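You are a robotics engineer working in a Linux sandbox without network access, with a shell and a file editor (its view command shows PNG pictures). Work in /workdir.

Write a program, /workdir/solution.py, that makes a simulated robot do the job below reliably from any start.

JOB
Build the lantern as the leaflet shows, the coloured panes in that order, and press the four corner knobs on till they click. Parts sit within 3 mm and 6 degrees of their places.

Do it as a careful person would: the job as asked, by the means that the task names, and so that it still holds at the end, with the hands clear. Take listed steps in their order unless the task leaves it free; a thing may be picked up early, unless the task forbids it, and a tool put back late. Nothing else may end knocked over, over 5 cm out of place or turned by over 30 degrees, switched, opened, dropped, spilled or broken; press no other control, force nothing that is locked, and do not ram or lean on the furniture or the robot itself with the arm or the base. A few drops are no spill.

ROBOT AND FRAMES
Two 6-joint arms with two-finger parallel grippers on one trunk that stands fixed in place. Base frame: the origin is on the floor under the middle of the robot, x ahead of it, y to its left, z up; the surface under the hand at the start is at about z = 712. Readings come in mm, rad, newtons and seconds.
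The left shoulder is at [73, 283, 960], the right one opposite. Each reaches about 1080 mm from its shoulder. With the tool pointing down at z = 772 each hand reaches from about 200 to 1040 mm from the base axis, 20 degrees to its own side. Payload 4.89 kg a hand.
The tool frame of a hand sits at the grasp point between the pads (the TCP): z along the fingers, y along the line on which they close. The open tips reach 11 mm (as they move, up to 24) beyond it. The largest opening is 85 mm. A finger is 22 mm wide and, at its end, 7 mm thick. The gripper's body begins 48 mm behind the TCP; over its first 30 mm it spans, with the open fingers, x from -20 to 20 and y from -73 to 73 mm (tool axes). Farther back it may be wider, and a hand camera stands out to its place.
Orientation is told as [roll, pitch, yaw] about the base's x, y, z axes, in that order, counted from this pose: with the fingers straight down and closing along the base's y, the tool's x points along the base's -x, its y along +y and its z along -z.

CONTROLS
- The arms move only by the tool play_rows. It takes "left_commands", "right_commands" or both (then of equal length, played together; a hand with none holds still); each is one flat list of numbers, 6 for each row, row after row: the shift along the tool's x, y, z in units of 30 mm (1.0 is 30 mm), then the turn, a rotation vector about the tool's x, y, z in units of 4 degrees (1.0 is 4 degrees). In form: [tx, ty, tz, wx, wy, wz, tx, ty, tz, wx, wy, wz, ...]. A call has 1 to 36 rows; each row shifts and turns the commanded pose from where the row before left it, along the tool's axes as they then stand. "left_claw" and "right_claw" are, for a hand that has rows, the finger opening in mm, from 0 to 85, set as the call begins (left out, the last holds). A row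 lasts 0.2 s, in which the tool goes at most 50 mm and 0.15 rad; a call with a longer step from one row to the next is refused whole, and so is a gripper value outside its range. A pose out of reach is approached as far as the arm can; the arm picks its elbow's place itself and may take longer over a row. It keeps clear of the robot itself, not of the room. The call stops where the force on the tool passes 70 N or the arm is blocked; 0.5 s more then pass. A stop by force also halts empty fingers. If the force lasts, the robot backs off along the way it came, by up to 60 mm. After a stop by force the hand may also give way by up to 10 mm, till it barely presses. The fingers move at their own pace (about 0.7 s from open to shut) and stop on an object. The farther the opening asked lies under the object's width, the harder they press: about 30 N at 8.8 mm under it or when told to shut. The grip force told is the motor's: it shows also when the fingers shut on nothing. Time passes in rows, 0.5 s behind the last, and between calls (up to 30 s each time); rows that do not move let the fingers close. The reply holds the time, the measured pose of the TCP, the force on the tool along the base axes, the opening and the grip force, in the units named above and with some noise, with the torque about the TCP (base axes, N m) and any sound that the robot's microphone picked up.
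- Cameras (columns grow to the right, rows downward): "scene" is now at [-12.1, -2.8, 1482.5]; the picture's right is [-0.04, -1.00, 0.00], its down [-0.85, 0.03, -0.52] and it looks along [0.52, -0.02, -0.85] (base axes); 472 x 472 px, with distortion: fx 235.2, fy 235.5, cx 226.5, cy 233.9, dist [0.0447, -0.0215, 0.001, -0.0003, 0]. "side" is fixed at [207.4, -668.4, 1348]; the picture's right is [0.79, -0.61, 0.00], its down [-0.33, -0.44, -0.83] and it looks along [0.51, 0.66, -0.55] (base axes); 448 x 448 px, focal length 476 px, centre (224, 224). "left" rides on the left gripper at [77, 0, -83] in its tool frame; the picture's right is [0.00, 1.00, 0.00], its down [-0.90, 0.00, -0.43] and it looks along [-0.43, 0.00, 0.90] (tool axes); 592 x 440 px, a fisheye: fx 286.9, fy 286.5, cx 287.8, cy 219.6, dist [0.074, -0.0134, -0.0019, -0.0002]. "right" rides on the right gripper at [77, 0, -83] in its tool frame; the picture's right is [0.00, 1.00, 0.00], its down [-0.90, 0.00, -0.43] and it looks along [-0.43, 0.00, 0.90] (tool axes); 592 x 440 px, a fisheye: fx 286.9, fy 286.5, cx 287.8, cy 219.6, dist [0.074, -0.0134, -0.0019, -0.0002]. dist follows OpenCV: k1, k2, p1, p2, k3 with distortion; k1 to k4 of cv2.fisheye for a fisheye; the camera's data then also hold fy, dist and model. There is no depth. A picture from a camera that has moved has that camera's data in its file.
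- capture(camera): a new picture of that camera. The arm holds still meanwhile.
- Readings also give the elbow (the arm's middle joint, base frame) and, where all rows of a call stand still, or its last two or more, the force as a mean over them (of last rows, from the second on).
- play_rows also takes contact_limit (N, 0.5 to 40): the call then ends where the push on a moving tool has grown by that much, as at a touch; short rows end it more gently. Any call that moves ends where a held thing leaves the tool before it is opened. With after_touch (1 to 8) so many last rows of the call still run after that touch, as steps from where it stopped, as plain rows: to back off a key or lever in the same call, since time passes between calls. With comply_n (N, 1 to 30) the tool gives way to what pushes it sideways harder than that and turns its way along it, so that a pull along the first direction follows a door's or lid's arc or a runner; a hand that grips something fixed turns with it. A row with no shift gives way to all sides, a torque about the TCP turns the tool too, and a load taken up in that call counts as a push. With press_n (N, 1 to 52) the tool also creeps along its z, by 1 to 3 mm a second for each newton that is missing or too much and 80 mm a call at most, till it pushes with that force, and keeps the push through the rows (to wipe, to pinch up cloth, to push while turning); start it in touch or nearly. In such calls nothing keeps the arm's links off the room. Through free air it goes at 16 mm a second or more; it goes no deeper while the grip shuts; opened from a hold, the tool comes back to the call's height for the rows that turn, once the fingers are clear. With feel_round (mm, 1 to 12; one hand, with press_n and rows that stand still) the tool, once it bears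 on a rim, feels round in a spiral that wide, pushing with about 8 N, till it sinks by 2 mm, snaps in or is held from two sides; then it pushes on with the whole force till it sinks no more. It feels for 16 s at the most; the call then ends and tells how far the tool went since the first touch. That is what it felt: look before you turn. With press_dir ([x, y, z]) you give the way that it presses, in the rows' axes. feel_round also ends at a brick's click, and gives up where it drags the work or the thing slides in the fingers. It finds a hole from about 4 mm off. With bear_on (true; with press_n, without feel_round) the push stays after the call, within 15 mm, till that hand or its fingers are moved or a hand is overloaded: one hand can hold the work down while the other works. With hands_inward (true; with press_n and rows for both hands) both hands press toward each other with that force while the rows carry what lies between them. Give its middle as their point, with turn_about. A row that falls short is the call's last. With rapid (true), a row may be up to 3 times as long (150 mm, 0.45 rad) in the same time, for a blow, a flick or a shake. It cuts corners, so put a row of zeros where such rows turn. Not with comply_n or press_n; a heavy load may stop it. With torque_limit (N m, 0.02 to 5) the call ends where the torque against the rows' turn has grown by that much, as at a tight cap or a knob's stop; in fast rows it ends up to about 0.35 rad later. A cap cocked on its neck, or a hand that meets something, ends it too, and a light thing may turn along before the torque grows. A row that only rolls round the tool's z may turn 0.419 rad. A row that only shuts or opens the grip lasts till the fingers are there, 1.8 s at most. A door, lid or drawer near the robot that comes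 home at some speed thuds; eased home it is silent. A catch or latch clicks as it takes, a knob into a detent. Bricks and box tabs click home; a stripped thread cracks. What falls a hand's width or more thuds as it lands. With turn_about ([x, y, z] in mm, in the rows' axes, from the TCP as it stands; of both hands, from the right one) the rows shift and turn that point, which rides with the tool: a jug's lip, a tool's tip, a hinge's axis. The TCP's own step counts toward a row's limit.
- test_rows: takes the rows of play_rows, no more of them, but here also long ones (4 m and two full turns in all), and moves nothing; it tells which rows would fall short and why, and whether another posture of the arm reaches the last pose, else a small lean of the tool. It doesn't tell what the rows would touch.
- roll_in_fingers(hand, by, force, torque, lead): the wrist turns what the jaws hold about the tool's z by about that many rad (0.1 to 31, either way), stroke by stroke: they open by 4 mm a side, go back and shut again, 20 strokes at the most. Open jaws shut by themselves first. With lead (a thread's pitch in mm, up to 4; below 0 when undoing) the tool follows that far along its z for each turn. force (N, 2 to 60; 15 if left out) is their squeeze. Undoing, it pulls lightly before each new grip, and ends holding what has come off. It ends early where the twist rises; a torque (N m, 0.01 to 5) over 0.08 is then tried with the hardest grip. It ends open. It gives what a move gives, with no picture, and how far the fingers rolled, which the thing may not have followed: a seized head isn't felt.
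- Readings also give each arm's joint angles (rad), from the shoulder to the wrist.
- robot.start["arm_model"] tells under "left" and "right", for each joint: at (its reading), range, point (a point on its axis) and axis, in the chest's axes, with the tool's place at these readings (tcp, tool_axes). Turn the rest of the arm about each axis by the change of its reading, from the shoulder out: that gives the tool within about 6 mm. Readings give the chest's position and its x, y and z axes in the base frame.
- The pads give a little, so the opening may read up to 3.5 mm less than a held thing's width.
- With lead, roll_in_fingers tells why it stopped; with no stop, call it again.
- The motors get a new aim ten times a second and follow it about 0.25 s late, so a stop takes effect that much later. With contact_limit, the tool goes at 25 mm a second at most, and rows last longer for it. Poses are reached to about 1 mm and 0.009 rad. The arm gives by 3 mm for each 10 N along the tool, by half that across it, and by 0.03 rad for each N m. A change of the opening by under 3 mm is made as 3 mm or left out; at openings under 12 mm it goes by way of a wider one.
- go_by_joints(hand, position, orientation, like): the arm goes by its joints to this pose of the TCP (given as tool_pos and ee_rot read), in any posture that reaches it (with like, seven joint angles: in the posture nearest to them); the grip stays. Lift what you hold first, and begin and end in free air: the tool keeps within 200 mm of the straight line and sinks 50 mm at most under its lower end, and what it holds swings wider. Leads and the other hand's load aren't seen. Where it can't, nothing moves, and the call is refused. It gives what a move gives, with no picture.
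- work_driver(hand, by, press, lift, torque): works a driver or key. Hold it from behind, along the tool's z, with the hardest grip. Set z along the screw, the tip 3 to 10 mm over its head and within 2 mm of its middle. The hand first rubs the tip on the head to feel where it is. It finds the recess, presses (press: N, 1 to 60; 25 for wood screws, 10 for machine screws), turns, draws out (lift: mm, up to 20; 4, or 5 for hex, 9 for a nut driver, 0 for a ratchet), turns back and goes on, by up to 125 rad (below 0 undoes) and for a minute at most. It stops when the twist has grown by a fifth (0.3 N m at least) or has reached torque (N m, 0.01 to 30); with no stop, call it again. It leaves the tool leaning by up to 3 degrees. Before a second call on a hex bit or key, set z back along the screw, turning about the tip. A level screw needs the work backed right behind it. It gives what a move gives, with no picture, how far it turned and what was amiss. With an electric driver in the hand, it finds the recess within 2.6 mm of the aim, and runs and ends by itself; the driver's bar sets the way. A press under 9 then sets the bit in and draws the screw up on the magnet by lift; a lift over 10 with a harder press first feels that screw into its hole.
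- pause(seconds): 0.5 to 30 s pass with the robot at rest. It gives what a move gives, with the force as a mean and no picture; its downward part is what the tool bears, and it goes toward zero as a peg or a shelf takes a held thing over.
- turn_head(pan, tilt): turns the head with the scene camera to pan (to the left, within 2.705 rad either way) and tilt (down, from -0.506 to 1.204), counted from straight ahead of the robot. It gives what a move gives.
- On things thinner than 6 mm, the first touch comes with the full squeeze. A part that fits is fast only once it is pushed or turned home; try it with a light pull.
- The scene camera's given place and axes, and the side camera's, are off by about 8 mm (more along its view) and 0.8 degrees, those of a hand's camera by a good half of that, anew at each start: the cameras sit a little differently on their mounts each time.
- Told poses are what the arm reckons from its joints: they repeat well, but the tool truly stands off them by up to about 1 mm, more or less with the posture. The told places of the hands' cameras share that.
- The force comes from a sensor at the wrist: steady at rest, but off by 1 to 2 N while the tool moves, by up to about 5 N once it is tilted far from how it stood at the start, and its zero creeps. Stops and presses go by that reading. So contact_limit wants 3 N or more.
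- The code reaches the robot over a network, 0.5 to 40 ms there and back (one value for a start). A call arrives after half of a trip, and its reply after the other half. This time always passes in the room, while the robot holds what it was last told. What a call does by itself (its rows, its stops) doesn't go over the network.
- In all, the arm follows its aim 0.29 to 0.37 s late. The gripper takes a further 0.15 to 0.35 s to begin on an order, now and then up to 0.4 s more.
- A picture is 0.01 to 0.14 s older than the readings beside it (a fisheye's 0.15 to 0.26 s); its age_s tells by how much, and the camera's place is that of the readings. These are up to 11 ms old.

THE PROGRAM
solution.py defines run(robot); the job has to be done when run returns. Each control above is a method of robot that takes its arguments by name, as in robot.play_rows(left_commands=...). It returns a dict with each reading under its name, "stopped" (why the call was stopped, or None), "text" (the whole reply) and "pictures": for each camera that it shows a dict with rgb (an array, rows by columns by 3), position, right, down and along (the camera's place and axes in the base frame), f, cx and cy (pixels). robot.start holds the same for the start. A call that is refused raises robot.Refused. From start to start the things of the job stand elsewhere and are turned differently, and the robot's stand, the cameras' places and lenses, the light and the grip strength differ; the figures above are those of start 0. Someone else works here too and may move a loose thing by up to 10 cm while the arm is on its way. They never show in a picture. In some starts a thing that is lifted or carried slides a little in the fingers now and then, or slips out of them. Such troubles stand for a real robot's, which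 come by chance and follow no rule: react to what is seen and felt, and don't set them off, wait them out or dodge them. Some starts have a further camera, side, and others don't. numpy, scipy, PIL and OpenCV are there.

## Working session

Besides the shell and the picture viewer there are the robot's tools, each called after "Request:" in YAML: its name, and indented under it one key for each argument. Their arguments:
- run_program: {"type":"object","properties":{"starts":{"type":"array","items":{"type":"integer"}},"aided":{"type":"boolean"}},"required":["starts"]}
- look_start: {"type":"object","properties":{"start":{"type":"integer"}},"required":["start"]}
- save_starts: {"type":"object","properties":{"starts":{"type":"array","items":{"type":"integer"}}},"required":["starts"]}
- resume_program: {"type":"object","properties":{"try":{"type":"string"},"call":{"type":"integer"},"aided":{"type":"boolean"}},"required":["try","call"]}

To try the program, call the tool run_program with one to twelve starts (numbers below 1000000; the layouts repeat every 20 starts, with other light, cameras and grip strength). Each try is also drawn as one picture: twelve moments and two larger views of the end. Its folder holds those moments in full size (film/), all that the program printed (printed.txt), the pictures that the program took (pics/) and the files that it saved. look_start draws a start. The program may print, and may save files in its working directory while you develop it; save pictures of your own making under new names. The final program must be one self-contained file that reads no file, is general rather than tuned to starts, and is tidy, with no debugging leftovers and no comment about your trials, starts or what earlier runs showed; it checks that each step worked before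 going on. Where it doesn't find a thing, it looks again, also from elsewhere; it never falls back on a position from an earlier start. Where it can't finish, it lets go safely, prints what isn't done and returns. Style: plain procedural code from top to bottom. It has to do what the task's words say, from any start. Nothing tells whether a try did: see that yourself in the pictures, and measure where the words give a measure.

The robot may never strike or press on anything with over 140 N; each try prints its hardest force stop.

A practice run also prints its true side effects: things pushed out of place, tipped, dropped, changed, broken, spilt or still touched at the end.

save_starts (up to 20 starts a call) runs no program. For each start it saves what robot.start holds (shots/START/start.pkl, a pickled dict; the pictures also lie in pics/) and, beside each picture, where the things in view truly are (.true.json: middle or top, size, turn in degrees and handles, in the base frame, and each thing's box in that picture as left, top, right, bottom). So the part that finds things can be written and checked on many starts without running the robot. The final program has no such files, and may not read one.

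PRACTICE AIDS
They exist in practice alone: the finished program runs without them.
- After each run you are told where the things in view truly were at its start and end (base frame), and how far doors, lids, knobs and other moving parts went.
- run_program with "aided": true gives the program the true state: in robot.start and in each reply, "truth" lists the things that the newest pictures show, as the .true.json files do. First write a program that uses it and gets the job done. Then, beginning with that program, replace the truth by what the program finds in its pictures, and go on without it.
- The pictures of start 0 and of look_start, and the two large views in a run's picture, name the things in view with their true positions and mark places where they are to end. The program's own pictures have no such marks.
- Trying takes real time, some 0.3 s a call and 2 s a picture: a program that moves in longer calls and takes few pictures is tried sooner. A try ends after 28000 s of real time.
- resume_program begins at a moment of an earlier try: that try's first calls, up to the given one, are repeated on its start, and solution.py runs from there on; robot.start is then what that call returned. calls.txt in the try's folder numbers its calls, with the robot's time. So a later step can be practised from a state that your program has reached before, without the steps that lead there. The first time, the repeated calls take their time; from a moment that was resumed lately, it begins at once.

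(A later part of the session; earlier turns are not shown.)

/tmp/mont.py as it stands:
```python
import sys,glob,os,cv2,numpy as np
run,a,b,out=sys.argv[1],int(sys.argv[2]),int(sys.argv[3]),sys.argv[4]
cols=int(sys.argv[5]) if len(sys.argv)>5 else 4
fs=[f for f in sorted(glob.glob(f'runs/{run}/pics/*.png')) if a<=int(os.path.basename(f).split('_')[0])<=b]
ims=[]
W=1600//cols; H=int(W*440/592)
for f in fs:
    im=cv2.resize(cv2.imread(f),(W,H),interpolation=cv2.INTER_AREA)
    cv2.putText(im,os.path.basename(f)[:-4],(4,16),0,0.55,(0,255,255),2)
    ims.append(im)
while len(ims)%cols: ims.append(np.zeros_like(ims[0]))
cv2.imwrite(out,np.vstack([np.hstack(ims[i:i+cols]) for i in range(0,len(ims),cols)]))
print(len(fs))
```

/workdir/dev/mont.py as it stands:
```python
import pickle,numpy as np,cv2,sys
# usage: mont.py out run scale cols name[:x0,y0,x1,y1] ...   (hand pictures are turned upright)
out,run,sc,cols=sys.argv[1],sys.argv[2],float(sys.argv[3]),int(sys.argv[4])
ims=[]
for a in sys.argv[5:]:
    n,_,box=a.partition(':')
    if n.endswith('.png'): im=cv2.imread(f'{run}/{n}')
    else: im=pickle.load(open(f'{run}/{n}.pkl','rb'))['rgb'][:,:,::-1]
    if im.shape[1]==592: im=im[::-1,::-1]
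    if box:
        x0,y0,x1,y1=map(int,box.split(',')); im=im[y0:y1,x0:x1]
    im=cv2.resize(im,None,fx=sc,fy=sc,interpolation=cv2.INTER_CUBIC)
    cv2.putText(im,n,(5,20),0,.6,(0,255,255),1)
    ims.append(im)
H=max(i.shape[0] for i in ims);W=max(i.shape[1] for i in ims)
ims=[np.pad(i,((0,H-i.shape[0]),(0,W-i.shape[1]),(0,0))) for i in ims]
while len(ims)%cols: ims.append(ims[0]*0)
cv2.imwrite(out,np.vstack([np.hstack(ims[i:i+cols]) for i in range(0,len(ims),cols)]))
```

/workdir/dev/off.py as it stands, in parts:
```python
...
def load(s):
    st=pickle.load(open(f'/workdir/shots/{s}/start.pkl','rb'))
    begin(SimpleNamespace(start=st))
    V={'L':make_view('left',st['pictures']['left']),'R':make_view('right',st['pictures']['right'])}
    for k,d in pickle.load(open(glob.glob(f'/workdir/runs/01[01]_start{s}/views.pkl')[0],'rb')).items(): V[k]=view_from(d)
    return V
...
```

```bash
cd /workdir && ls runs/035_start106/pics/*.png | xargs -n1 basename | tr '\n' ' ' | cut -c900-2200; sed -n 120,232p src/20_shapes.py | head -5; grep -n "KNOB\b" src/20_shapes.py; grep -n "def post_shape" -A22 src/20_shapes.py; grep -n "def frame_shape" -A14 src/20_shapes.py; cat src/40_motion.py
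```

```text
t.png 320_left.png 328_left.png 330_left.png 340_left.png 343_left.png 346_left.png 354_left.png 356_left.png 365_left.png 377_right.png 380_right.png 388_right.png 390_right.png 399_right.png 425_right.png 428_right.png 436_right.png 438_right.png 445_right.png 473_right.png 476_right.png 483_right.png 485_right.png 492_right.png 521_right.png 524_right.png 531_right.png 533_right.png 541_right.png 569_right.png 572_right.png 584_right.png 586_right.png 588_right.png 590_right.png 593_right.png 599_right.png 601_right.png 610_right.png 637_left.png 640_left.png 647_left.png 649_left.png 656_left.png 685_left.png 688_left.png 693_right.png 695_right.png 697_right.png 700_right.png 703_right.png 709_right.png 711_right.png 719_right.png 745_right.png 748_right.png 755_right.png 757_right.png 765_right.png 767_right.png 769_right.png 771_right.png 773_right.png 775_right.png 780_left.png 783_left.png 790_left.png 792_left.png 800_left.png 830_right.png 832_right.png 834_right.png 836_right.png 839_right.png 841_right.png 843_right.png 846_right.png 852_right.png 854_right.png 858_right.png 862_right.png 867_right.png 869_right.png 873_right.png 878_right.png 883_right.png 885_right.png 889_right.png 892_right.png 897_right.png 899_right.png 903_right.png 908_right.png 913_right.png 
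    bars = [block((-60, 60), (28 * s, 60 * s), (0, top)) for s in (1, -1)]
    bars += [block((28 * s, 60 * s), (-60, 60), (0, top)) for s in (1, -1)]
    return shape(edges, bars)


75:KNOB = [(8.6, 0.0), (8.6, 6.5), (9.5, 10.5), (7.7, 16.3), (1.8, 20.0)]
129:    return shape([], [turned_solid(KNOB[:2], 0.2), turned_solid(KNOB[1:], 0.2)], [KNOB], bore)
95:def post_shape():
96-    """Origin on the axis at the shoulder above the tenon; the grooves face -x and -y."""
97-    section = [(9, 9), (-9, 9), (-9, 2.1), (-4, 2.1), (-4, -2.1), (-9, -2.1), (-9, -9),
98-               (-2.1, -9), (-2.1, -4), (2.1, -4), (2.1, -9), (9, -9)]
99-    edges = [((x, y, 0), (x, y, POST_HEIGHT)) for x, y in section if max(abs(x), abs(y)) == 9]
100-    edges += 2 * (loop([(x, y, POST_HEIGHT) for x, y in section]) + loop([(x, y, 0) for x, y in section]))
101-    tenon = block((-5, 5), (-5, 5), (-TENON, 0))
102-    solids = [block((-9, 9), (-9, 9), (0, POST_HEIGHT)), tenon, turned_solid(PEG[:2], 0.2), turned_solid(PEG[2:], 0.2)]
103-    return shape(edges + block_edges(tenon) + loop(square(5, -TENON)), solids, [PEG])
104-
105-
106-def pane_shape():
107-    """Origin in the middle of the lower edge; x runs along that edge."""
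108-    body = block((-42.5, 42.5), (-1.5, 1.5), (0, PANE_HEIGHT))
109-    edges = block_edges(body)
110-    ends = [(a, b) for a, b in edges if a[1] != b[1]]
111-    return shape(edges + 5 * ends, [body])
112-
113-
114-def frame_shape():
115-    """Origin in the middle of the lower face."""
116-    top = FRAME_HEIGHT
117-    edges = block_edges(block((-60, 60), (-60, 60), (0, top))) + loop(square(28, top)) + loop(square(28, 0))
114:def frame_shape():
115-    """Origin in the middle of the lower face."""
116-    top = FRAME_HEIGHT
117-    edges = block_edges(block((-60, 60), (-60, 60), (0, top))) + loop(square(28, top)) + loop(square(28, 0))
118-    for x, y in CORNERS:
119-        edges += loop(circle(5, top, x, y))
120-    bars = [block((-60, 60), (28 * s, 60 * s), (0, top)) for s in (1, -1)]
121-    bars += [block((28 * s, 60 * s), (-60, 60), (0, top)) for s in (1, -1)]
122-    return shape(edges, bars)
123-
124-
125-def knob_shape():
126-    """Origin in the middle of the foot. The bore counts only where it is seen from well below."""
127-    bore = [(a, b, (a + b) * (1, 1, 0) + (0, 0, -4), (a + b) * (1, 1, 0) + (0, 0, 4), 0.4)
128-            for a, b in np.array(loop(circle(3.2, -0.1)))]
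# ---------------------------------------------------------------- moving the arms

def tool_of(hand):
    """The measured pose of a hand."""
    roll, pitch, yaw = np.degrees(world.reply[hand + "_ee_rot"])
    return pose(world.reply[hand + "_tool_pos"], yaw, pitch, roll) @ TOOL_DOWN


def width_of(hand):
    return world.reply[hand + "_width"]


def force_on(hand):
    return np.array(world.reply.get(hand + "_mean force", world.reply[hand + "_ft_force"]), float)


def bearing(hand, point):
    """The direction from a hand's shoulder to a point."""
    x, y = np.asarray(point)[:2] - world.shoulder[hand][:2]
    return np.degrees(np.arctan2(y, x))


def wrist_joints(hand, tool):
    """Where the three joints of the wrist lie for a pose, from the hand to the forearm; None if they cannot turn so."""
    wrist = tool[:3, 3] - WRIST_TO_TOOL * tool[:3, 2]
    x, y, _ = wrist - world.shoulder[hand]
    side = 1 if hand == "left" else -1
    heading = np.arctan2(y, x) + side * np.arcsin(min(1, WRIST_OFFSET / np.hypot(x, y)))
    across = np.array([-np.sin(heading), np.cos(heading), 0])
    link = unit(np.cross(tool[:3, 2], across))
    if -tool[:3, 0] @ link < np.cos(np.radians(WRIST_ROLL)) or abs(across @ tool[:3, 2]) > 0.8:
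        return None
    return np.cumsum([wrist, -WRIST_LINK * link, side * WRIST_OFFSET * across], axis=0)


def stretch(hand, tool):
    """The distance that upper arm and forearm must span for a pose."""
    joints = wrist_joints(hand, tool)
    return np.inf if joints is None else float(np.linalg.norm(joints[-1] - world.shoulder[hand]))


def path(start, goal, step):
    """Poses along a straight line. The hand turns by way of straight ahead, never round the back."""
    swing = yaw_of(goal) - yaw_of(start)
    lean = step_between(start, pose(yaw=-swing) @ goal)[3:]
    way = goal[:3, 3] - start[:3, 3]
    turn = abs(np.radians(swing)) + np.linalg.norm(lean)
    count = max(1, int(np.ceil(max(np.linalg.norm(way) / step, turn / 0.13))))
    poses = []
    for share in np.linspace(0, 1, count + 1):
        poses.append(pose(yaw=share * swing) @ start @ small_move(np.r_[0, 0, 0, share * lean]))
        poses[-1][:3, 3] = start[:3, 3] + share * way
    return poses


def move(hand, goal, step=40.0, claw=None, rest=0, **options):
    """Moves a hand in a straight line; tells whether it got there without being stopped."""
    poses = path(world.aim[hand], goal, step)
    rows = [step_between(a, b) / ROW_UNITS for a, b in zip(poses, poses[1:])] + [np.zeros(6)] * rest
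    if claw is not None:
        options[hand + "_claw"] = float(claw)
    for chunk in np.array_split(np.array(rows), -(-len(rows) // 36)):
        world.reply = world.robot.play_rows(**{hand + "_commands": chunk.ravel().tolist()}, **options)
        world.sounds += world.reply.get("heard", "") + " "
        if world.reply["stopped"]:
            break
    tool = tool_of(hand)
    miss = step_between(goal, tool)
    turned_short = np.linalg.norm(miss[3:]) > np.radians(1.5)
    arrived = not world.reply["stopped"] and np.linalg.norm(miss[:3]) < 4 and not turned_short
    world.aim[hand] = (tool if turned_short else goal).copy()
    astray = np.abs(tool[:3, 3] - goal[:3, 3]) > 1.0
    world.aim[hand][:3, 3] = np.where(astray, tool[:3, 3], goal[:3, 3])
    return arrived


def go(hand, goal, step=40.0, **options):
    """Moves through free air, and makes up for what a fast move falls short."""
    arrived = move(hand, goal, step, **options) or (not world.reply["stopped"] and move(hand, goal, 10, rest=2))
    if not arrived: note('MISS', hand, D(goal, tool_of(hand)), world.reply['stopped'])
    if world.reply["stopped"] and "left the tool" not in world.reply["stopped"]:
        world.bumps += 1
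        if world.bumps > 2:
            raise Unfinished("an arm keeps meeting something unseen")
    return arrived


def set_claw(hand, opening, rest=3):
    move(hand, world.aim[hand], claw=opening, rest=rest)
    return width_of(hand)
```

```bash
cd /workdir && python3 /tmp/mont.py 035_start106 328 445 /tmp/m.png 4
```

```text
18
```

View /tmp/m.png

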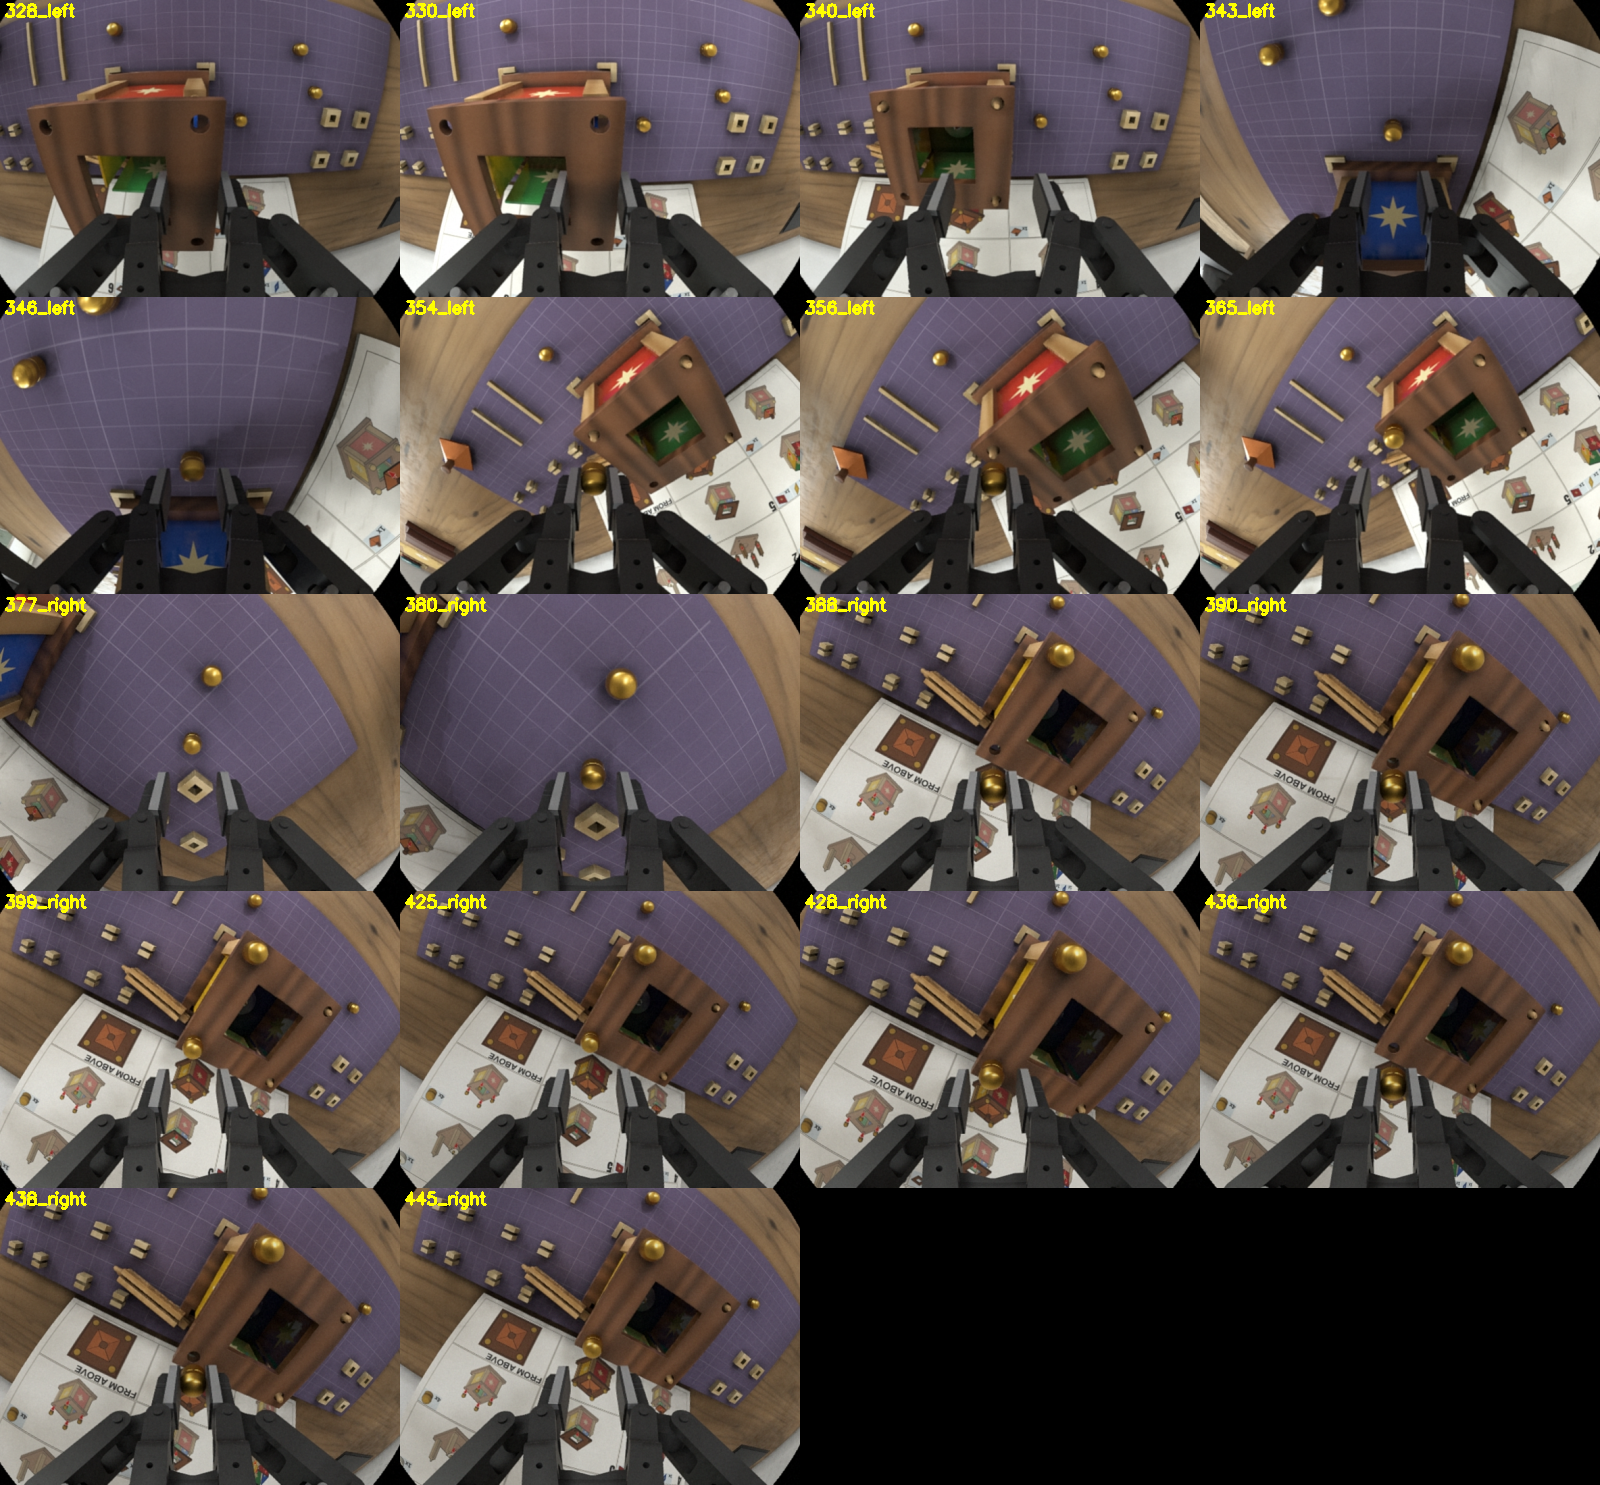

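```bash
cd /workdir && python3 /tmp/mont.py 035_start106 230 330 /tmp/m.png 4; sed -n '/take green/,/MARK frame/p' runs/035_start106/log.txt | cut -c1-220
```

```text
18
[191] take green pane right 1.1 [ 680.6 -218.8  796.6    0.     0.    89.9] -> [653.9 -50.  810.9  -0.   -0.   89.7]
[195]  loose green pane [0.76, 0.68] [ 681.  -218.2  717.9   -1.9   -0.5   90.2] 1.91
[198]  loose green pane [0.77, 0.69] [ 681.  -218.3  717.7   -1.8   -0.4   90.1] 1.82
[202]  gripped 2.8 28.9 [-0.84 -0.28 -0.25] 0.56 -0.43
[206]  held green pane 0.78 [0.78, 0.7] [ 1.18  0.07 -0.09 -0.12 -0.02 -0.11]
[206]  lantern [-0.08  0.3   1.49 -0.02  0.12 -0.15] [606.4 -49.5 733.4  -0.    0.1  -0.4] [0.63, 0.51, 0.79, 0.63, 0.52, 0.07, 0.69]
[208]  held green pane 0.77 [0.77, 0.69] [ 1.15  0.08 -0.08 -0.15 -0.06 -0.11]
[208]  lantern [-0.39  0.96 -0.37  0.09  0.01  0.31] [606.  -48.6 733.    0.1   0.1  -0.1] [0.6, 0.61, 0.92, 0.7, 0.68, 0.06, 0.71]
[212]   probe [-1 -1] [-0.66 -0.14 -4.52] [ 0.3 -0.3 -0.6] [-0.16 -0.49 -0.06]
[214]  seated [-0.36 -0.09  0.59] [-0.1  0.   0.5]
[217]  check green pane 0.88 [-0.   -0.07  0.11  0.11  0.05 -0.28]
[217] take yellow pane left 0.6 [ 610.6 -219.2  796.7    0.     0.   -89.7] -> [606.  -96.2 811.9   0.1   0.1  -0.1]
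[223]  loose yellow pane [0.73, 0.71] [ 610.  -219.1  718.    -2.1   -0.3   90. ] 2.17
[226]  loose yellow pane [0.76, 0.68] [ 609.8 -219.3  717.8   -2.     0.1   90.1] 2.03
[229]  gripped 2.8 29.4 [-0.13  0.3   0.45] -0.51 -0.24
[233]  held yellow pane 0.77 [0.77, 0.75] [-0.54 -0.09 -1.99 -0.11  0.16 -0.21]
[233]  lantern [-0.32 -0.47 -0.46 -0.04  0.02 -0.11] [605.7 -49.  732.6   0.    0.1  -0.2] [0.66, 0.75, 0.72, 0.57, 0.78, 0.67, 0.37, 0.61]
[235]  held yellow pane 0.83 [0.74, 0.83] [-2.05 -0.05  0.79 -0.12 -0.09 -0.24]
[235]  lantern [-0.18 -0.22 -0.09  0.02  0.    0.03] [605.5 -49.2 732.5   0.1   0.1  -0.2] [0.67, 0.7, 0.7, 0.56, 0.76, 0.75, 0.28, 0.67]
[239]   probe [-1 -1] [ 0.64 -0.69 -4.23] [-0.1  0.3 -0.4] [-0.11  0.65  0.25]
[241]  seated [ 1.68  0.67 13.98] [0.9 1.7 1.5]
[244]  seated [ 0.77 -0.42  1.26] [1.1 0.  0. ]
[247]  check yellow pane 0.91 [ 0.    0.18  0.1  -0.28 -0.05 -0.31]
[247] take red pane right 1.3 [ 681.1 -354.3  796.9    0.     0.    90.5] -> [558.1 -49.2 811.5   0.1  -0.1  89.8]
[251]  loose red pane [0.84, 0.76] [ 681.5 -353.7  717.9   -1.9   -0.4   89.8] 1.95
[254]  loose red pane [0.82, 0.74] [ 681.3 -353.7  717.7   -1.9   -0.2   89.9] 1.91
[258]  gripped 2.8 28.8 [-2.21 -0.3  -0.56] -0.59 0.77
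[262]  held red pane 0.8 [0.8, 0.73] [-0.34  0.09  0.86 -0.1   0.   -0.14]
[262]  lantern [ 0.67  0.47  0.72  0.04  0.04 -0.44] [606.2 -48.8 733.2   0.1   0.2  -0.6] [0.65, 0.44, 0.51, 0.79, 0.43, 0.79, 0.64, 0.11, 0.67]
[264]  held red pane 0.81 [0.81, 0.73] [-0.33  0.11  0.85 -0.12  0.   -0.15]
[264]  lantern [ 0.29  0.07 -0.24 -0.03  0.15  0.03] [606.5 -48.7 733.    0.1   0.3  -0.6] [0.58, 0.48, 0.58, 0.85, 0.4, 0.83, 0.64, 0.13, 0.66]
[267]   probe [0 0] [ 0.08  0.08 -6.49] [ 0.  -0.4 -0.8] [-0.47 -0.09  0.23]
[269]  seated [0.28 0.18 0.21] [-0.1  0.3 -0.6]
[272]  check red pane 0.85 [ 0.01 -0.64  0.11 -0.24  0.02  0.73]
[272] MARK panes t 460.8 cpu 53
[272] take frame left 0.5 [ 534.5 -219.2  743.7    0.     0.   -89.7] -> [607.5  -4.9 843.5   0.1   0.3  -0.6]
[277]  loose frame [0.84, 0.76] [ 489.5 -219.6  725.3    0.4   -0.2    0.1] 0.5
[280]  loose frame [0.83, 0.75] [ 489.5 -219.7  725.5    0.5   -0.4    0.2] 0.63
[283]  gripped 31.9 34.1 [0.76 0.29 0.61] -0.37 0.13
[287]  held frame 0.69 [0.69, 0.61] [-0.88 -0.2   0.39  0.24  0.08  0.15]
[287]  lantern [-0.22 -0.13  0.59 -0.06 -0.21  0.06] [606.3 -48.8 733.5   0.    0.1  -0.5] [0.43, 0.0, 0.93, 0.69, 0.82, 0.0, 0.1, 0.76, 0.11, 0.0]
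[289]  held frame 0.76 [0.76, 0.68] [-1.07 -0.2   0.6   0.33  0.04  0.19]
[289]  lantern [ 0.21 -0.28  0.5  -0.04  0.02  0.04] [606.5 -49.1 734.   -0.    0.1  -0.5] [0.55, 0.0, 0.1, 0.73, 0.84, 0.0, 0.46, 0.81, 0.16, 0.0]
[293]   probe [-1 -1] [-0.96 -0.62 -5.25] [ 0.6  1.  -0.2] [-0.59  0.18  0.01]
[295]  seated [-0.95 -0.3  -0.3 ] [1.  0.  0.6]
[298]  check frame 0.64 [-0.47  1.01 -0.74 -0.12 -0.68  0.03]
[298] MARK frame t 504.8 cpu 58
```

View /tmp/m.png

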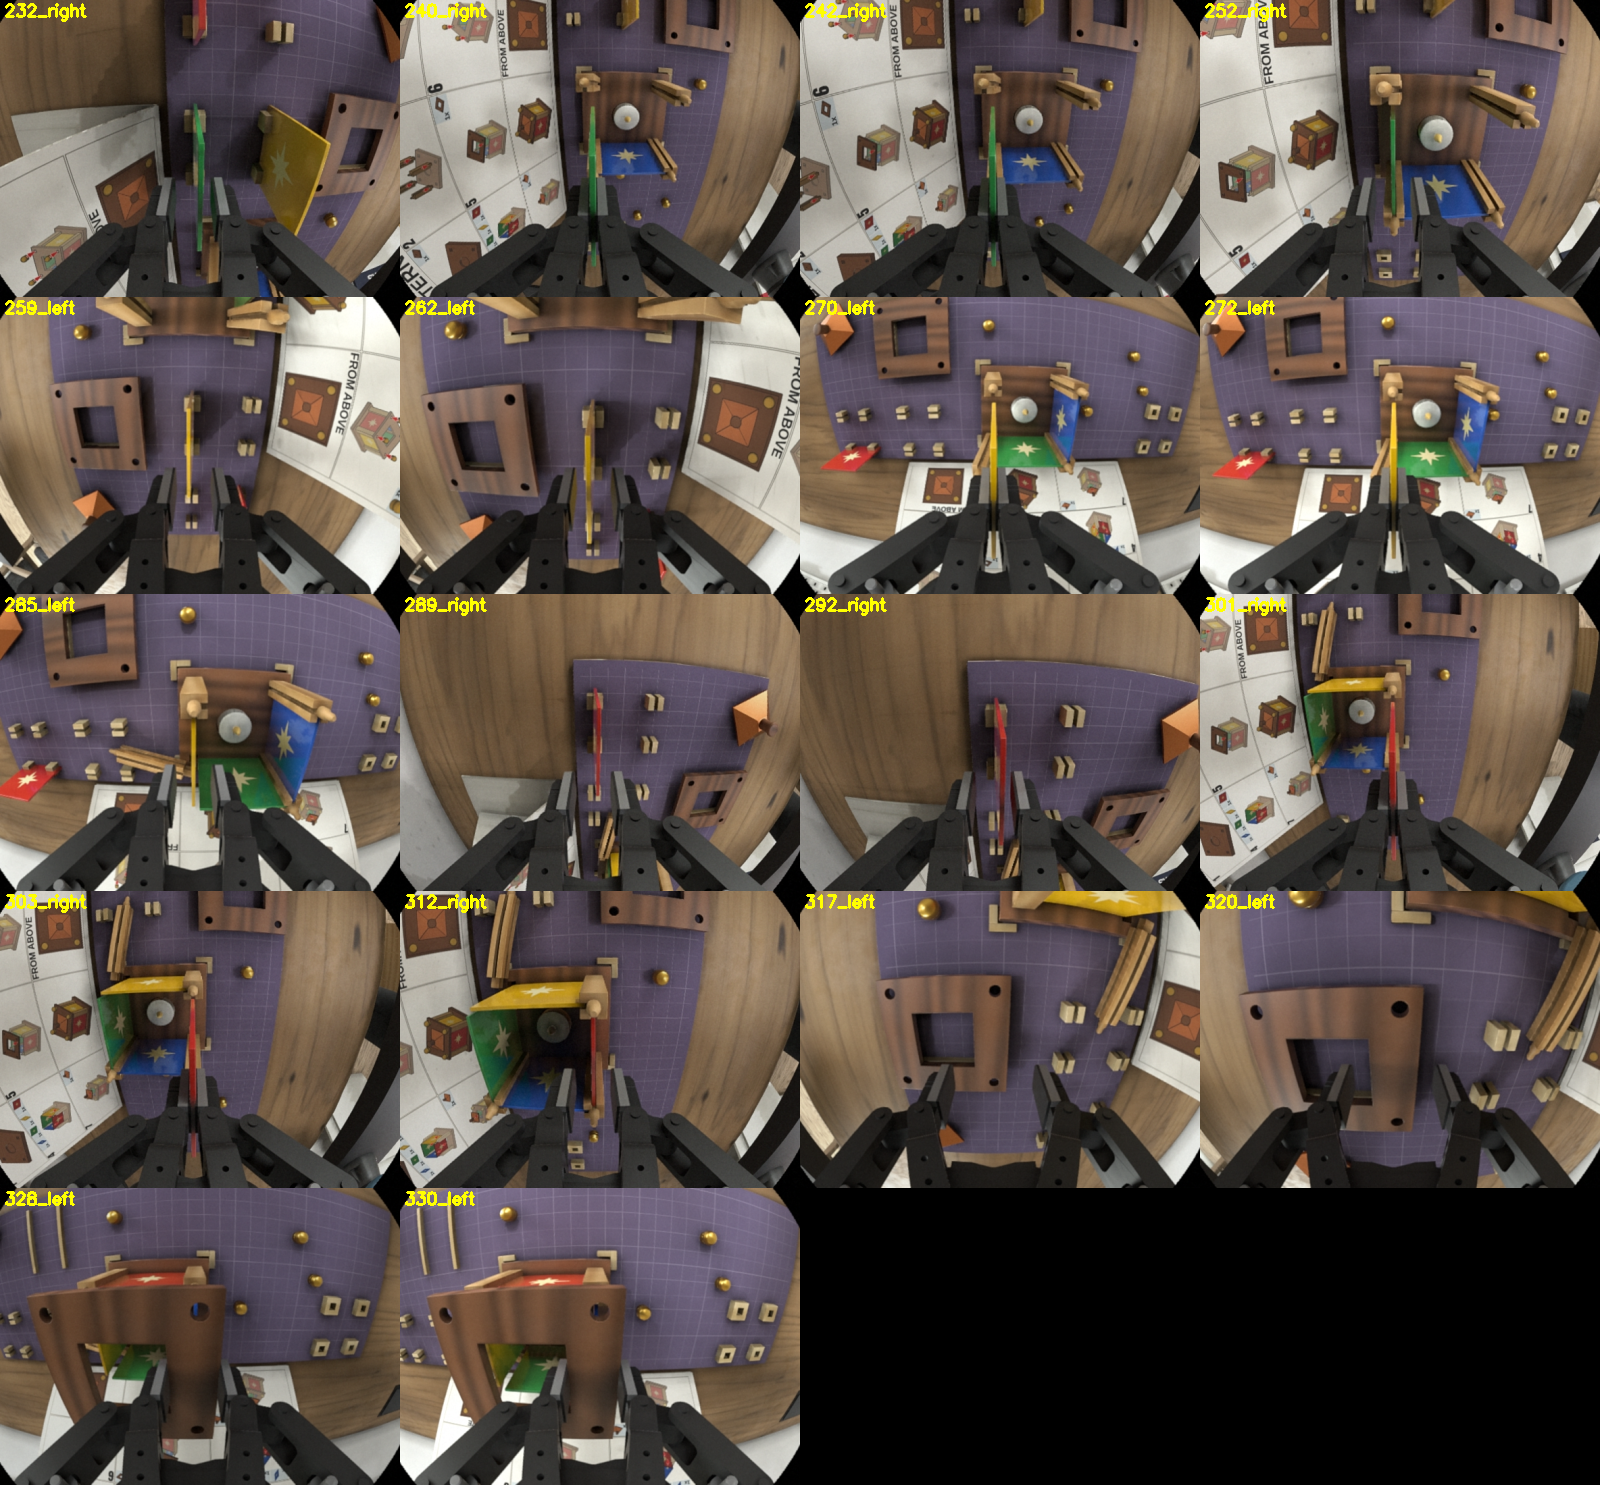

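```bash
cd /workdir && sed -n 236,248p runs/035_start106/calls.txt; ls runs/035_start106/k23*; cat > /tmp/e1.py <<'E'
import numpy as np
def run(robot):
    np.set_printoptions(precision=1,suppress=True,linewidth=200)
    def show(o,tag):
        T=robot.capture(camera='left')['truth']; T=T.get('things',T) if isinstance(T,dict) else T
        T2=robot.capture(camera='scene')['truth']; T2=T2.get('things',T2) if isinstance(T2,dict) else T2
        seen={}
        for t in T+T2:
            if ('post' in t['name'] and t['centre'][1]<-60) or 'yellow' in t['name'] or 'green' in t['name']: seen[t['name'][:7]+str(round(t['centre'][0]/40))]=(t['centre'],t['yaw'],t['tilt'])
        print(tag,np.array(o['left_tool_pos']),np.array(o['left_ft_force']),str(o['stopped'])[:20],seen)
    show(robot.start,'start')
    for i in range(10):
        o=robot.play_rows(left_commands=[0,0,0.1,0,0,0]*3,contact_limit=8); show(o,i)
E
cp /tmp/e1.py solution.py
```

```text
236 393.8 s play_rows
237 394.6 s play_rows
238 395.4 s play_rows
239 398.1 s play_rows
240 404.0 s play_rows
241 405.7 s play_rows
242 406.6 s play_rows
243 408.1 s play_rows
244 411.7 s play_rows
245 413.5 s play_rows
246 415.1 s play_rows
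247 415.1 s capture
248 418.2 s play_rows
runs/035_start106/k233_yellow_pane_a.pkl
runs/035_start106/k235_yellow_pane_a.pkl
```

Request:
resume_program:
  try: "035_start106"
  call: 239
  aided: true

```text
start 106: the program ran to its end; ended at 411 s after 32 calls; force stops 0; side effects: lantern pane yellow is still touched; picture: runs/036_start106/film.png
truly, at the start (base frame, mm): grooved lantern post middle [675.0, 280.0, 778.0], turned -90.0 degrees; grooved lantern post middle [675.0, 210.0, 778.0], turned -90.0 degrees; grooved lantern post middle [600.0, 280.0, 778.0], turned 0.0 degrees; grooved lantern post middle [600.0, 210.0, 778.0], turned 0.0 degrees; red resin pane middle [679.0, -355.0, 763.0], turned -90.0 degrees; yellow resin pane middle [609.0, -220.0, 763.0], turned -90.0 degrees; green resin pane middle [679.0, -220.0, 763.0], turned -90.0 degrees; blue resin pane middle [609.0, -355.0, 763.0], turned -90.0 degrees; battery tea light middle [465.0, 53.0, 736.0], turned -89.0 degrees; lantern top frame middle [490.0, -220.0, 730.0], turned -90.0 degrees; copper lantern roof middle [451.0, -369.0, 744.0], turned 28.0 degrees; corner knob middle [607.0, 60.0, 728.0], turned 26.0 degrees; corner knob middle [563.0, 170.0, 728.0], turned -50.0 degrees; corner knob middle [506.0, 138.0, 728.0], turned 140.0 degrees; corner knob middle [482.0, -103.0, 728.0], turned 145.0 degrees; twine roll middle [923.0, -161.0, 1034.0], turned -90.0 degrees
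truly, at the end (base frame, mm): grooved lantern post middle [558.0, -97.0, 783.0], turned -178.0 degrees; grooved lantern post middle [649.0, -130.0, 780.0], turned -89.0 degrees; grooved lantern post middle [653.0, -4.0, 782.0], turned -1.0 degrees; grooved lantern post middle [559.0, -3.0, 782.0], turned 90.0 degrees; red resin pane middle [679.0, -355.0, 763.0], turned -90.0 degrees; yellow resin pane middle [606.0, -96.0, 790.0], turned 1.0 degrees; green resin pane middle [653.0, -51.0, 779.0], turned -91.0 degrees; blue resin pane middle [607.0, -3.0, 779.0], turned 179.0 degrees; battery tea light middle [605.0, -50.0, 747.0], turned -132.0 degrees; lantern top frame middle [490.0, -220.0, 730.0], turned -90.0 degrees; copper lantern roof middle [451.0, -369.0, 744.0], turned 28.0 degrees; corner knob middle [607.0, 60.0, 728.0], turned 26.0 degrees; corner knob middle [563.0, 170.0, 728.0], turned -50.0 degrees; corner knob middle [506.0, 138.0, 728.0], turned 140.0 degrees; corner knob middle [482.0, -103.0, 728.0], turned 145.0 degrees; lantern base middle [606.0, -50.0, 726.0], turned -91.0 degrees
7.0], -91.0, 9), 'yellow 15': ([605.0, -97.0, 866.0], 0.0, 1), 'green r16': ([653.0, -50.0, 779.0], -90.0, 0)}
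0 [603.5 -97.6 890.9] [0.3 0.1 0. ] None {'grooved14': ([558.0, -97.0, 783.0], -180.0, 0), 'grooved16': ([654.0, -106.0, 787.0], -91.0, 9), 'yellow 15': ([605.0, -98.0, 857.0], 0.0, 1), 'green r16': ([653.0, -50.0, 779.0], -90.0, 0)}
1 [603.2 -97.4 881.9] [ 0.   0.5 -0.1] None {'grooved14': ([558.0, -97.0, 783.0], -180.0, 0), 'grooved16': ([654.0, -106.0, 787.0], -91.0, 9), 'yellow 15': ([605.0, -97.0, 848.0], 0.0, 1), 'green r16': ([653.0, -50.0, 779.0], -90.0, 0)}
2 [603.5 -97.4 873. ] [0.1 0.3 0.2] None {'grooved14': ([558.0, -97.0, 783.0], -180.0, 0), 'grooved16': ([654.0, -106.0, 787.0], -91.0, 10), 'yellow 15': ([605.0, -97.0, 839.0], 0.0, 1), 'green r16': ([653.0, -50.0, 779.0], -90.0, 0)}
3 [603.6 -97.2 864.3] [ 0.2  0.  -0.1] None {'grooved14': ([558.0, -97.0, 783.0], -180.0, 0), 'grooved16': ([654.0, -108.0, 787.0], -91.0, 11), 'yellow 15': ([605.0, -97.0, 831.0], 0.0, 1), 'green r16': ([653.0, -50.0, 779.0], -90.0, 0)}
4 [603.4 -97.1 855.5] [ 0.4  0.4 -0.3] None {'grooved14': ([558.0, -97.0, 782.0], -180.0, 0), 'grooved16': ([654.0, -109.0, 786.0], -90.0, 13), 'yellow 15': ([605.0, -97.0, 822.0], 0.0, 1), 'green r16': ([653.0, -50.0, 779.0], -90.0, 0)}
5 [603.8 -97.2 846. ] [0.4 0.8 0.2] None {'grooved14': ([558.0, -97.0, 782.0], -180.0, 0), 'grooved16': ([654.0, -112.0, 786.0], -90.0, 15), 'yellow 15': ([605.0, -97.0, 812.0], 0.0, 1), 'green r16': ([653.0, -50.0, 779.0], -90.0, 0)}
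6 [603.5 -97.  837. ] [0.2 1.1 1.1] None {'grooved14': ([558.0, -97.0, 783.0], -180.0, 0), 'grooved16': ([654.0, -116.0, 785.0], -90.0, 19), 'yellow 15': ([605.0, -97.0, 804.0], 0.0, 1), 'green r16': ([653.0, -50.0, 779.0], -90.0, 1)}
7 [604.3 -96.9 829.7] [0.7 3.2 2.9] None {'grooved14': ([558.0, -97.0, 782.0], -180.0, 0), 'grooved16': ([652.0, -122.0, 783.0], -90.0, 27), 'yellow 15': ([606.0, -97.0, 796.0], 0.0, 1), 'green r16': ([653.0, -50.0, 779.0], -90.0, 1)}
8 [604.1 -96.5 824.9] [0.7 3.4 1.6] stopped in row 3 (le {'grooved14': ([558.0, -97.0, 783.0], -179.0, 0), 'grooved16': ([650.0, -127.0, 781.0], -89.0, 32), 'yellow 15': ([606.0, -96.0, 791.0], 1.0, 1), 'green r16': ([653.0, -51.0, 779.0], -91.0, 0)}
9 [604.4 -96.5 824. ] [0.5 3.2 1.5] stopped in row 3 (le {'grooved14': ([558.0, -97.0, 783.0], -178.0, 0), 'grooved16': ([649.0, -130.0, 780.0], -89.0, 36), 'yellow 15': ([606.0, -96.0, 790.0], 1.0, 1), 'green r16': ([653.0, -51.0, 779.0], -91.0, 0)}
```

```bash
cd /workdir && cp /tmp/final_v1.py solution.py; python3 - <<'E'
import cv2,numpy as np
d='runs/035_start106/pics/'
c=[('242_right',(180,60,440,300)),('252_right',(180,60,440,300)),('259_left',(300,0,560,240)),('262_left',(300,0,560,240)),('270_left',(200,90,460,330)),('272_left',(200,90,460,330))]
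ims=[]
for n,(a,b,e,f) in c:
    im=cv2.resize(cv2.imread(d+n+'.png')[b:f,a:e],None,fx=2.2,fy=2.2,interpolation=cv2.INTER_CUBIC); cv2.putText(im,n,(4,20),0,0.7,(0,255,255),2); ims.append(im)
cv2.imwrite('/tmp/m.png',np.vstack([np.hstack(ims[:3]),np.hstack(ims[3:])]))
E
python3 - <<'E'
import json,glob
for n in ('242_right','252_right','259_left','262_left','270_left','272_left','285_left'):
    for f in glob.glob(f'/workdir/runs/035_start106/pics/{n}*.json'):
        j=json.load(open(f)); print(f.split('/')[-1], list(j)[:12] if isinstance(j,dict) else len(j))
E
sed -n 205,240p runs/035_start106/calls.txt | tr '\n' ';'
```

```text
242_right.json ['position', 'right', 'down', 'along', 'f', 'cx', 'cy', 'fy', 'dist', 'model', 'age_s']
252_right.json ['position', 'right', 'down', 'along', 'f', 'cx', 'cy', 'fy', 'dist', 'model', 'age_s']
259_left.json ['position', 'right', 'down', 'along', 'f', 'cx', 'cy', 'fy', 'dist', 'model', 'age_s']
262_left.json ['position', 'right', 'down', 'along', 'f', 'cx', 'cy', 'fy', 'dist', 'model', 'age_s']
270_left.json ['position', 'right', 'down', 'along', 'f', 'cx', 'cy', 'fy', 'dist', 'model', 'age_s']
272_left.json ['position', 'right', 'down', 'along', 'f', 'cx', 'cy', 'fy', 'dist', 'model', 'age_s']
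285_left.json ['position', 'right', 'down', 'along', 'f', 'cx', 'cy', 'fy', 'dist', 'model', 'age_s']
205 339.9 s play_rows;206 339.9 s capture;207 341.8 s play_rows;208 341.9 s capture;209 343.6 s play_rows;210 344.4 s play_rows;211 345.3 s play_rows;212 347.9 s play_rows;213 354.1 s play_rows;214 356.0 s play_rows;215 357.9 s play_rows;216 359.5 s play_rows;217 359.5 s capture;218 362.5 s play_rows;219 365.9 s play_rows;220 367.1 s play_rows;221 372.6 s play_rows;222 374.5 s play_rows;223 374.5 s capture;224 375.5 s play_rows;225 378.3 s play_rows;226 378.3 s capture;227 379.6 s play_rows;228 380.9 s play_rows;229 383.1 s play_rows;230 385.1 s play_rows;231 386.8 s play_rows;232 390.2 s play_rows;233 390.2 s capture;234 392.3 s play_rows;235 392.3 s capture;236 393.8 s play_rows;237 394.6 s play_rows;238 395.4 s play_rows;239 398.1 s play_rows;240 404.0 s play_rows;
```

View /tmp/m.png

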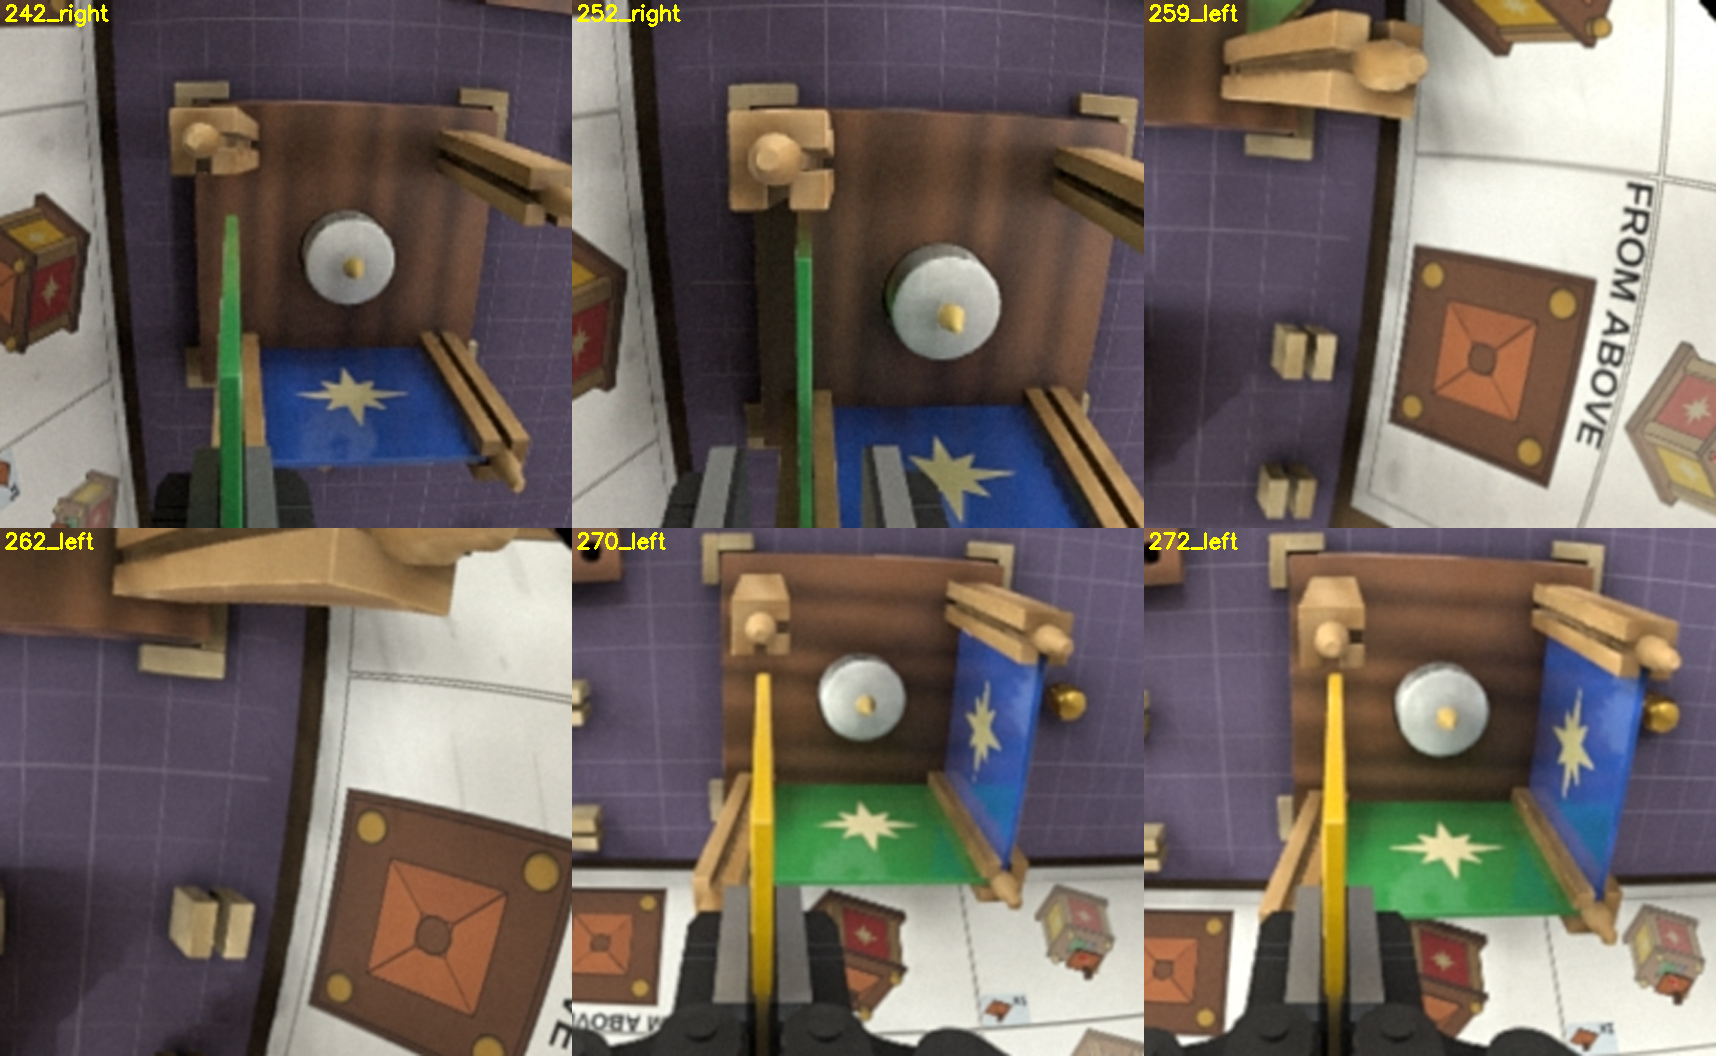

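```bash
cd /workdir && cat > /tmp/e2.py <<'E'
import numpy as np
def run(robot):
    o=robot.start
    T2=robot.capture(camera='scene')['truth']; T2=T2.get('things',T2) if isinstance(T2,dict) else T2
    print(o['t'],o['left_tool_pos'],o['left_ee_rot'],o['right_tool_pos'],o['right_ee_rot'],[(t['centre'],t['tilt']) for t in T2 if 'post' in t['name']])
E
cp /tmp/e2.py solution.py
```

```text
(no output)
```

Request:
resume_program:
  try: "035_start106"
  call: 226
  aided: true

```text
start 106: the program ran to its end; ended at 378 s after 1 calls; force stops 0; side effects: none; picture: runs/037_start106/film.png
truly, at the start (base frame, mm): grooved lantern post middle [675.0, 280.0, 778.0], turned -90.0 degrees; grooved lantern post middle [675.0, 210.0, 778.0], turned -90.0 degrees; grooved lantern post middle [600.0, 280.0, 778.0], turned 0.0 degrees; grooved lantern post middle [600.0, 210.0, 778.0], turned 0.0 degrees; red resin pane middle [679.0, -355.0, 763.0], turned -90.0 degrees; yellow resin pane middle [609.0, -220.0, 763.0], turned -90.0 degrees; green resin pane middle [679.0, -220.0, 763.0], turned -90.0 degrees; blue resin pane middle [609.0, -355.0, 763.0], turned -90.0 degrees; battery tea light middle [465.0, 53.0, 736.0], turned -89.0 degrees; lantern top frame middle [490.0, -220.0, 730.0], turned -90.0 degrees; copper lantern roof middle [451.0, -369.0, 744.0], turned 28.0 degrees; corner knob middle [607.0, 60.0, 728.0], turned 26.0 degrees; corner knob middle [563.0, 170.0, 728.0], turned -50.0 degrees; corner knob middle [506.0, 138.0, 728.0], turned 140.0 degrees; corner knob middle [482.0, -103.0, 728.0], turned 145.0 degrees; twine roll middle [923.0, -161.0, 1034.0], turned -90.0 degrees
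truly, at the end (base frame, mm): grooved lantern post middle [558.0, -97.0, 782.0], turned -180.0 degrees; grooved lantern post middle [655.0, -106.0, 787.0], turned -90.0 degrees; grooved lantern post middle [653.0, -3.0, 782.0], turned 0.0 degrees; grooved lantern post middle [559.0, -3.0, 782.0], turned 90.0 degrees; red resin pane middle [679.0, -355.0, 763.0], turned -90.0 degrees; yellow resin pane middle [609.0, -220.0, 763.0], turned -90.0 degrees; green resin pane middle [653.0, -50.0, 779.0], turned -90.0 degrees; blue resin pane middle [607.0, -2.0, 779.0], turned 180.0 degrees; battery tea light middle [605.0, -50.0, 747.0], turned -132.0 degrees; lantern top frame middle [490.0, -220.0, 730.0], turned -90.0 degrees; copper lantern roof middle [451.0, -369.0, 744.0], turned 28.0 degrees; corner knob middle [607.0, 60.0, 728.0], turned 26.0 degrees; corner knob middle [563.0, 170.0, 728.0], turned -50.0 degrees; corner knob middle [506.0, 138.0, 728.0], turned 140.0 degrees; corner knob middle [482.0, -103.0, 728.0], turned 145.0 degrees; lantern base middle [605.0, -50.0, 726.0], turned -90.0 degrees
378.3 [610.1, -218.7, 809.5] [0.007, 0.005, -1.569] [449.8, -500.6, 1000.5] [0.002, -0.005, 0.004] [([558.0, -97.0, 782.0], 0), ([655.0, -106.0, 787.0], 10), ([653.0, -3.0, 782.0], 0), ([559.0, -3.0, 782.0], 0)]
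```

Request:
resume_program:
  try: "035_start106"
  call: 217
  aided: true

```text
start 106: the program ran to its end; ended at 360 s after 1 calls; force stops 0; side effects: none; picture: runs/038_start106/film.png
truly, at the start (base frame, mm): grooved lantern post middle [675.0, 280.0, 778.0], turned -90.0 degrees; grooved lantern post middle [675.0, 210.0, 778.0], turned -90.0 degrees; grooved lantern post middle [600.0, 280.0, 778.0], turned 0.0 degrees; grooved lantern post middle [600.0, 210.0, 778.0], turned 0.0 degrees; red resin pane middle [679.0, -355.0, 763.0], turned -90.0 degrees; yellow resin pane middle [609.0, -220.0, 763.0], turned -90.0 degrees; green resin pane middle [679.0, -220.0, 763.0], turned -90.0 degrees; blue resin pane middle [609.0, -355.0, 763.0], turned -90.0 degrees; battery tea light middle [465.0, 53.0, 736.0], turned -89.0 degrees; lantern top frame middle [490.0, -220.0, 730.0], turned -90.0 degrees; copper lantern roof middle [451.0, -369.0, 744.0], turned 28.0 degrees; corner knob middle [607.0, 60.0, 728.0], turned 26.0 degrees; corner knob middle [563.0, 170.0, 728.0], turned -50.0 degrees; corner knob middle [506.0, 138.0, 728.0], turned 140.0 degrees; corner knob middle [482.0, -103.0, 728.0], turned 145.0 degrees; twine roll middle [923.0, -161.0, 1034.0], turned -90.0 degrees
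truly, at the end (base frame, mm): grooved lantern post middle [558.0, -97.0, 782.0], turned -180.0 degrees; grooved lantern post middle [655.0, -106.0, 787.0], turned -90.0 degrees; grooved lantern post middle [653.0, -3.0, 782.0], turned 0.0 degrees; grooved lantern post middle [559.0, -3.0, 782.0], turned 90.0 degrees; red resin pane middle [679.0, -355.0, 763.0], turned -90.0 degrees; yellow resin pane middle [609.0, -220.0, 763.0], turned -90.0 degrees; green resin pane middle [653.0, -50.0, 779.0], turned -90.0 degrees; blue resin pane middle [607.0, -2.0, 779.0], turned 180.0 degrees; battery tea light middle [605.0, -50.0, 747.0], turned -132.0 degrees; lantern top frame middle [490.0, -220.0, 730.0], turned -90.0 degrees; copper lantern roof middle [451.0, -369.0, 744.0], turned 28.0 degrees; corner knob middle [607.0, 60.0, 728.0], turned 26.0 degrees; corner knob middle [563.0, 170.0, 728.0], turned -50.0 degrees; corner knob middle [506.0, 138.0, 728.0], turned 140.0 degrees; corner knob middle [482.0, -103.0, 728.0], turned 145.0 degrees; lantern base middle [605.0, -50.0, 726.0], turned -90.0 degrees
359.5 [447.2, 500.6, 998.4] [0.002, -0.007, 0.002] [652.9, -48.4, 862.7] [-0.001, -0.007, 1.566] [([558.0, -97.0, 782.0], 0), ([655.0, -106.0, 787.0], 10), ([653.0, -3.0, 782.0], 0), ([559.0, -3.0, 782.0], 0)]
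```

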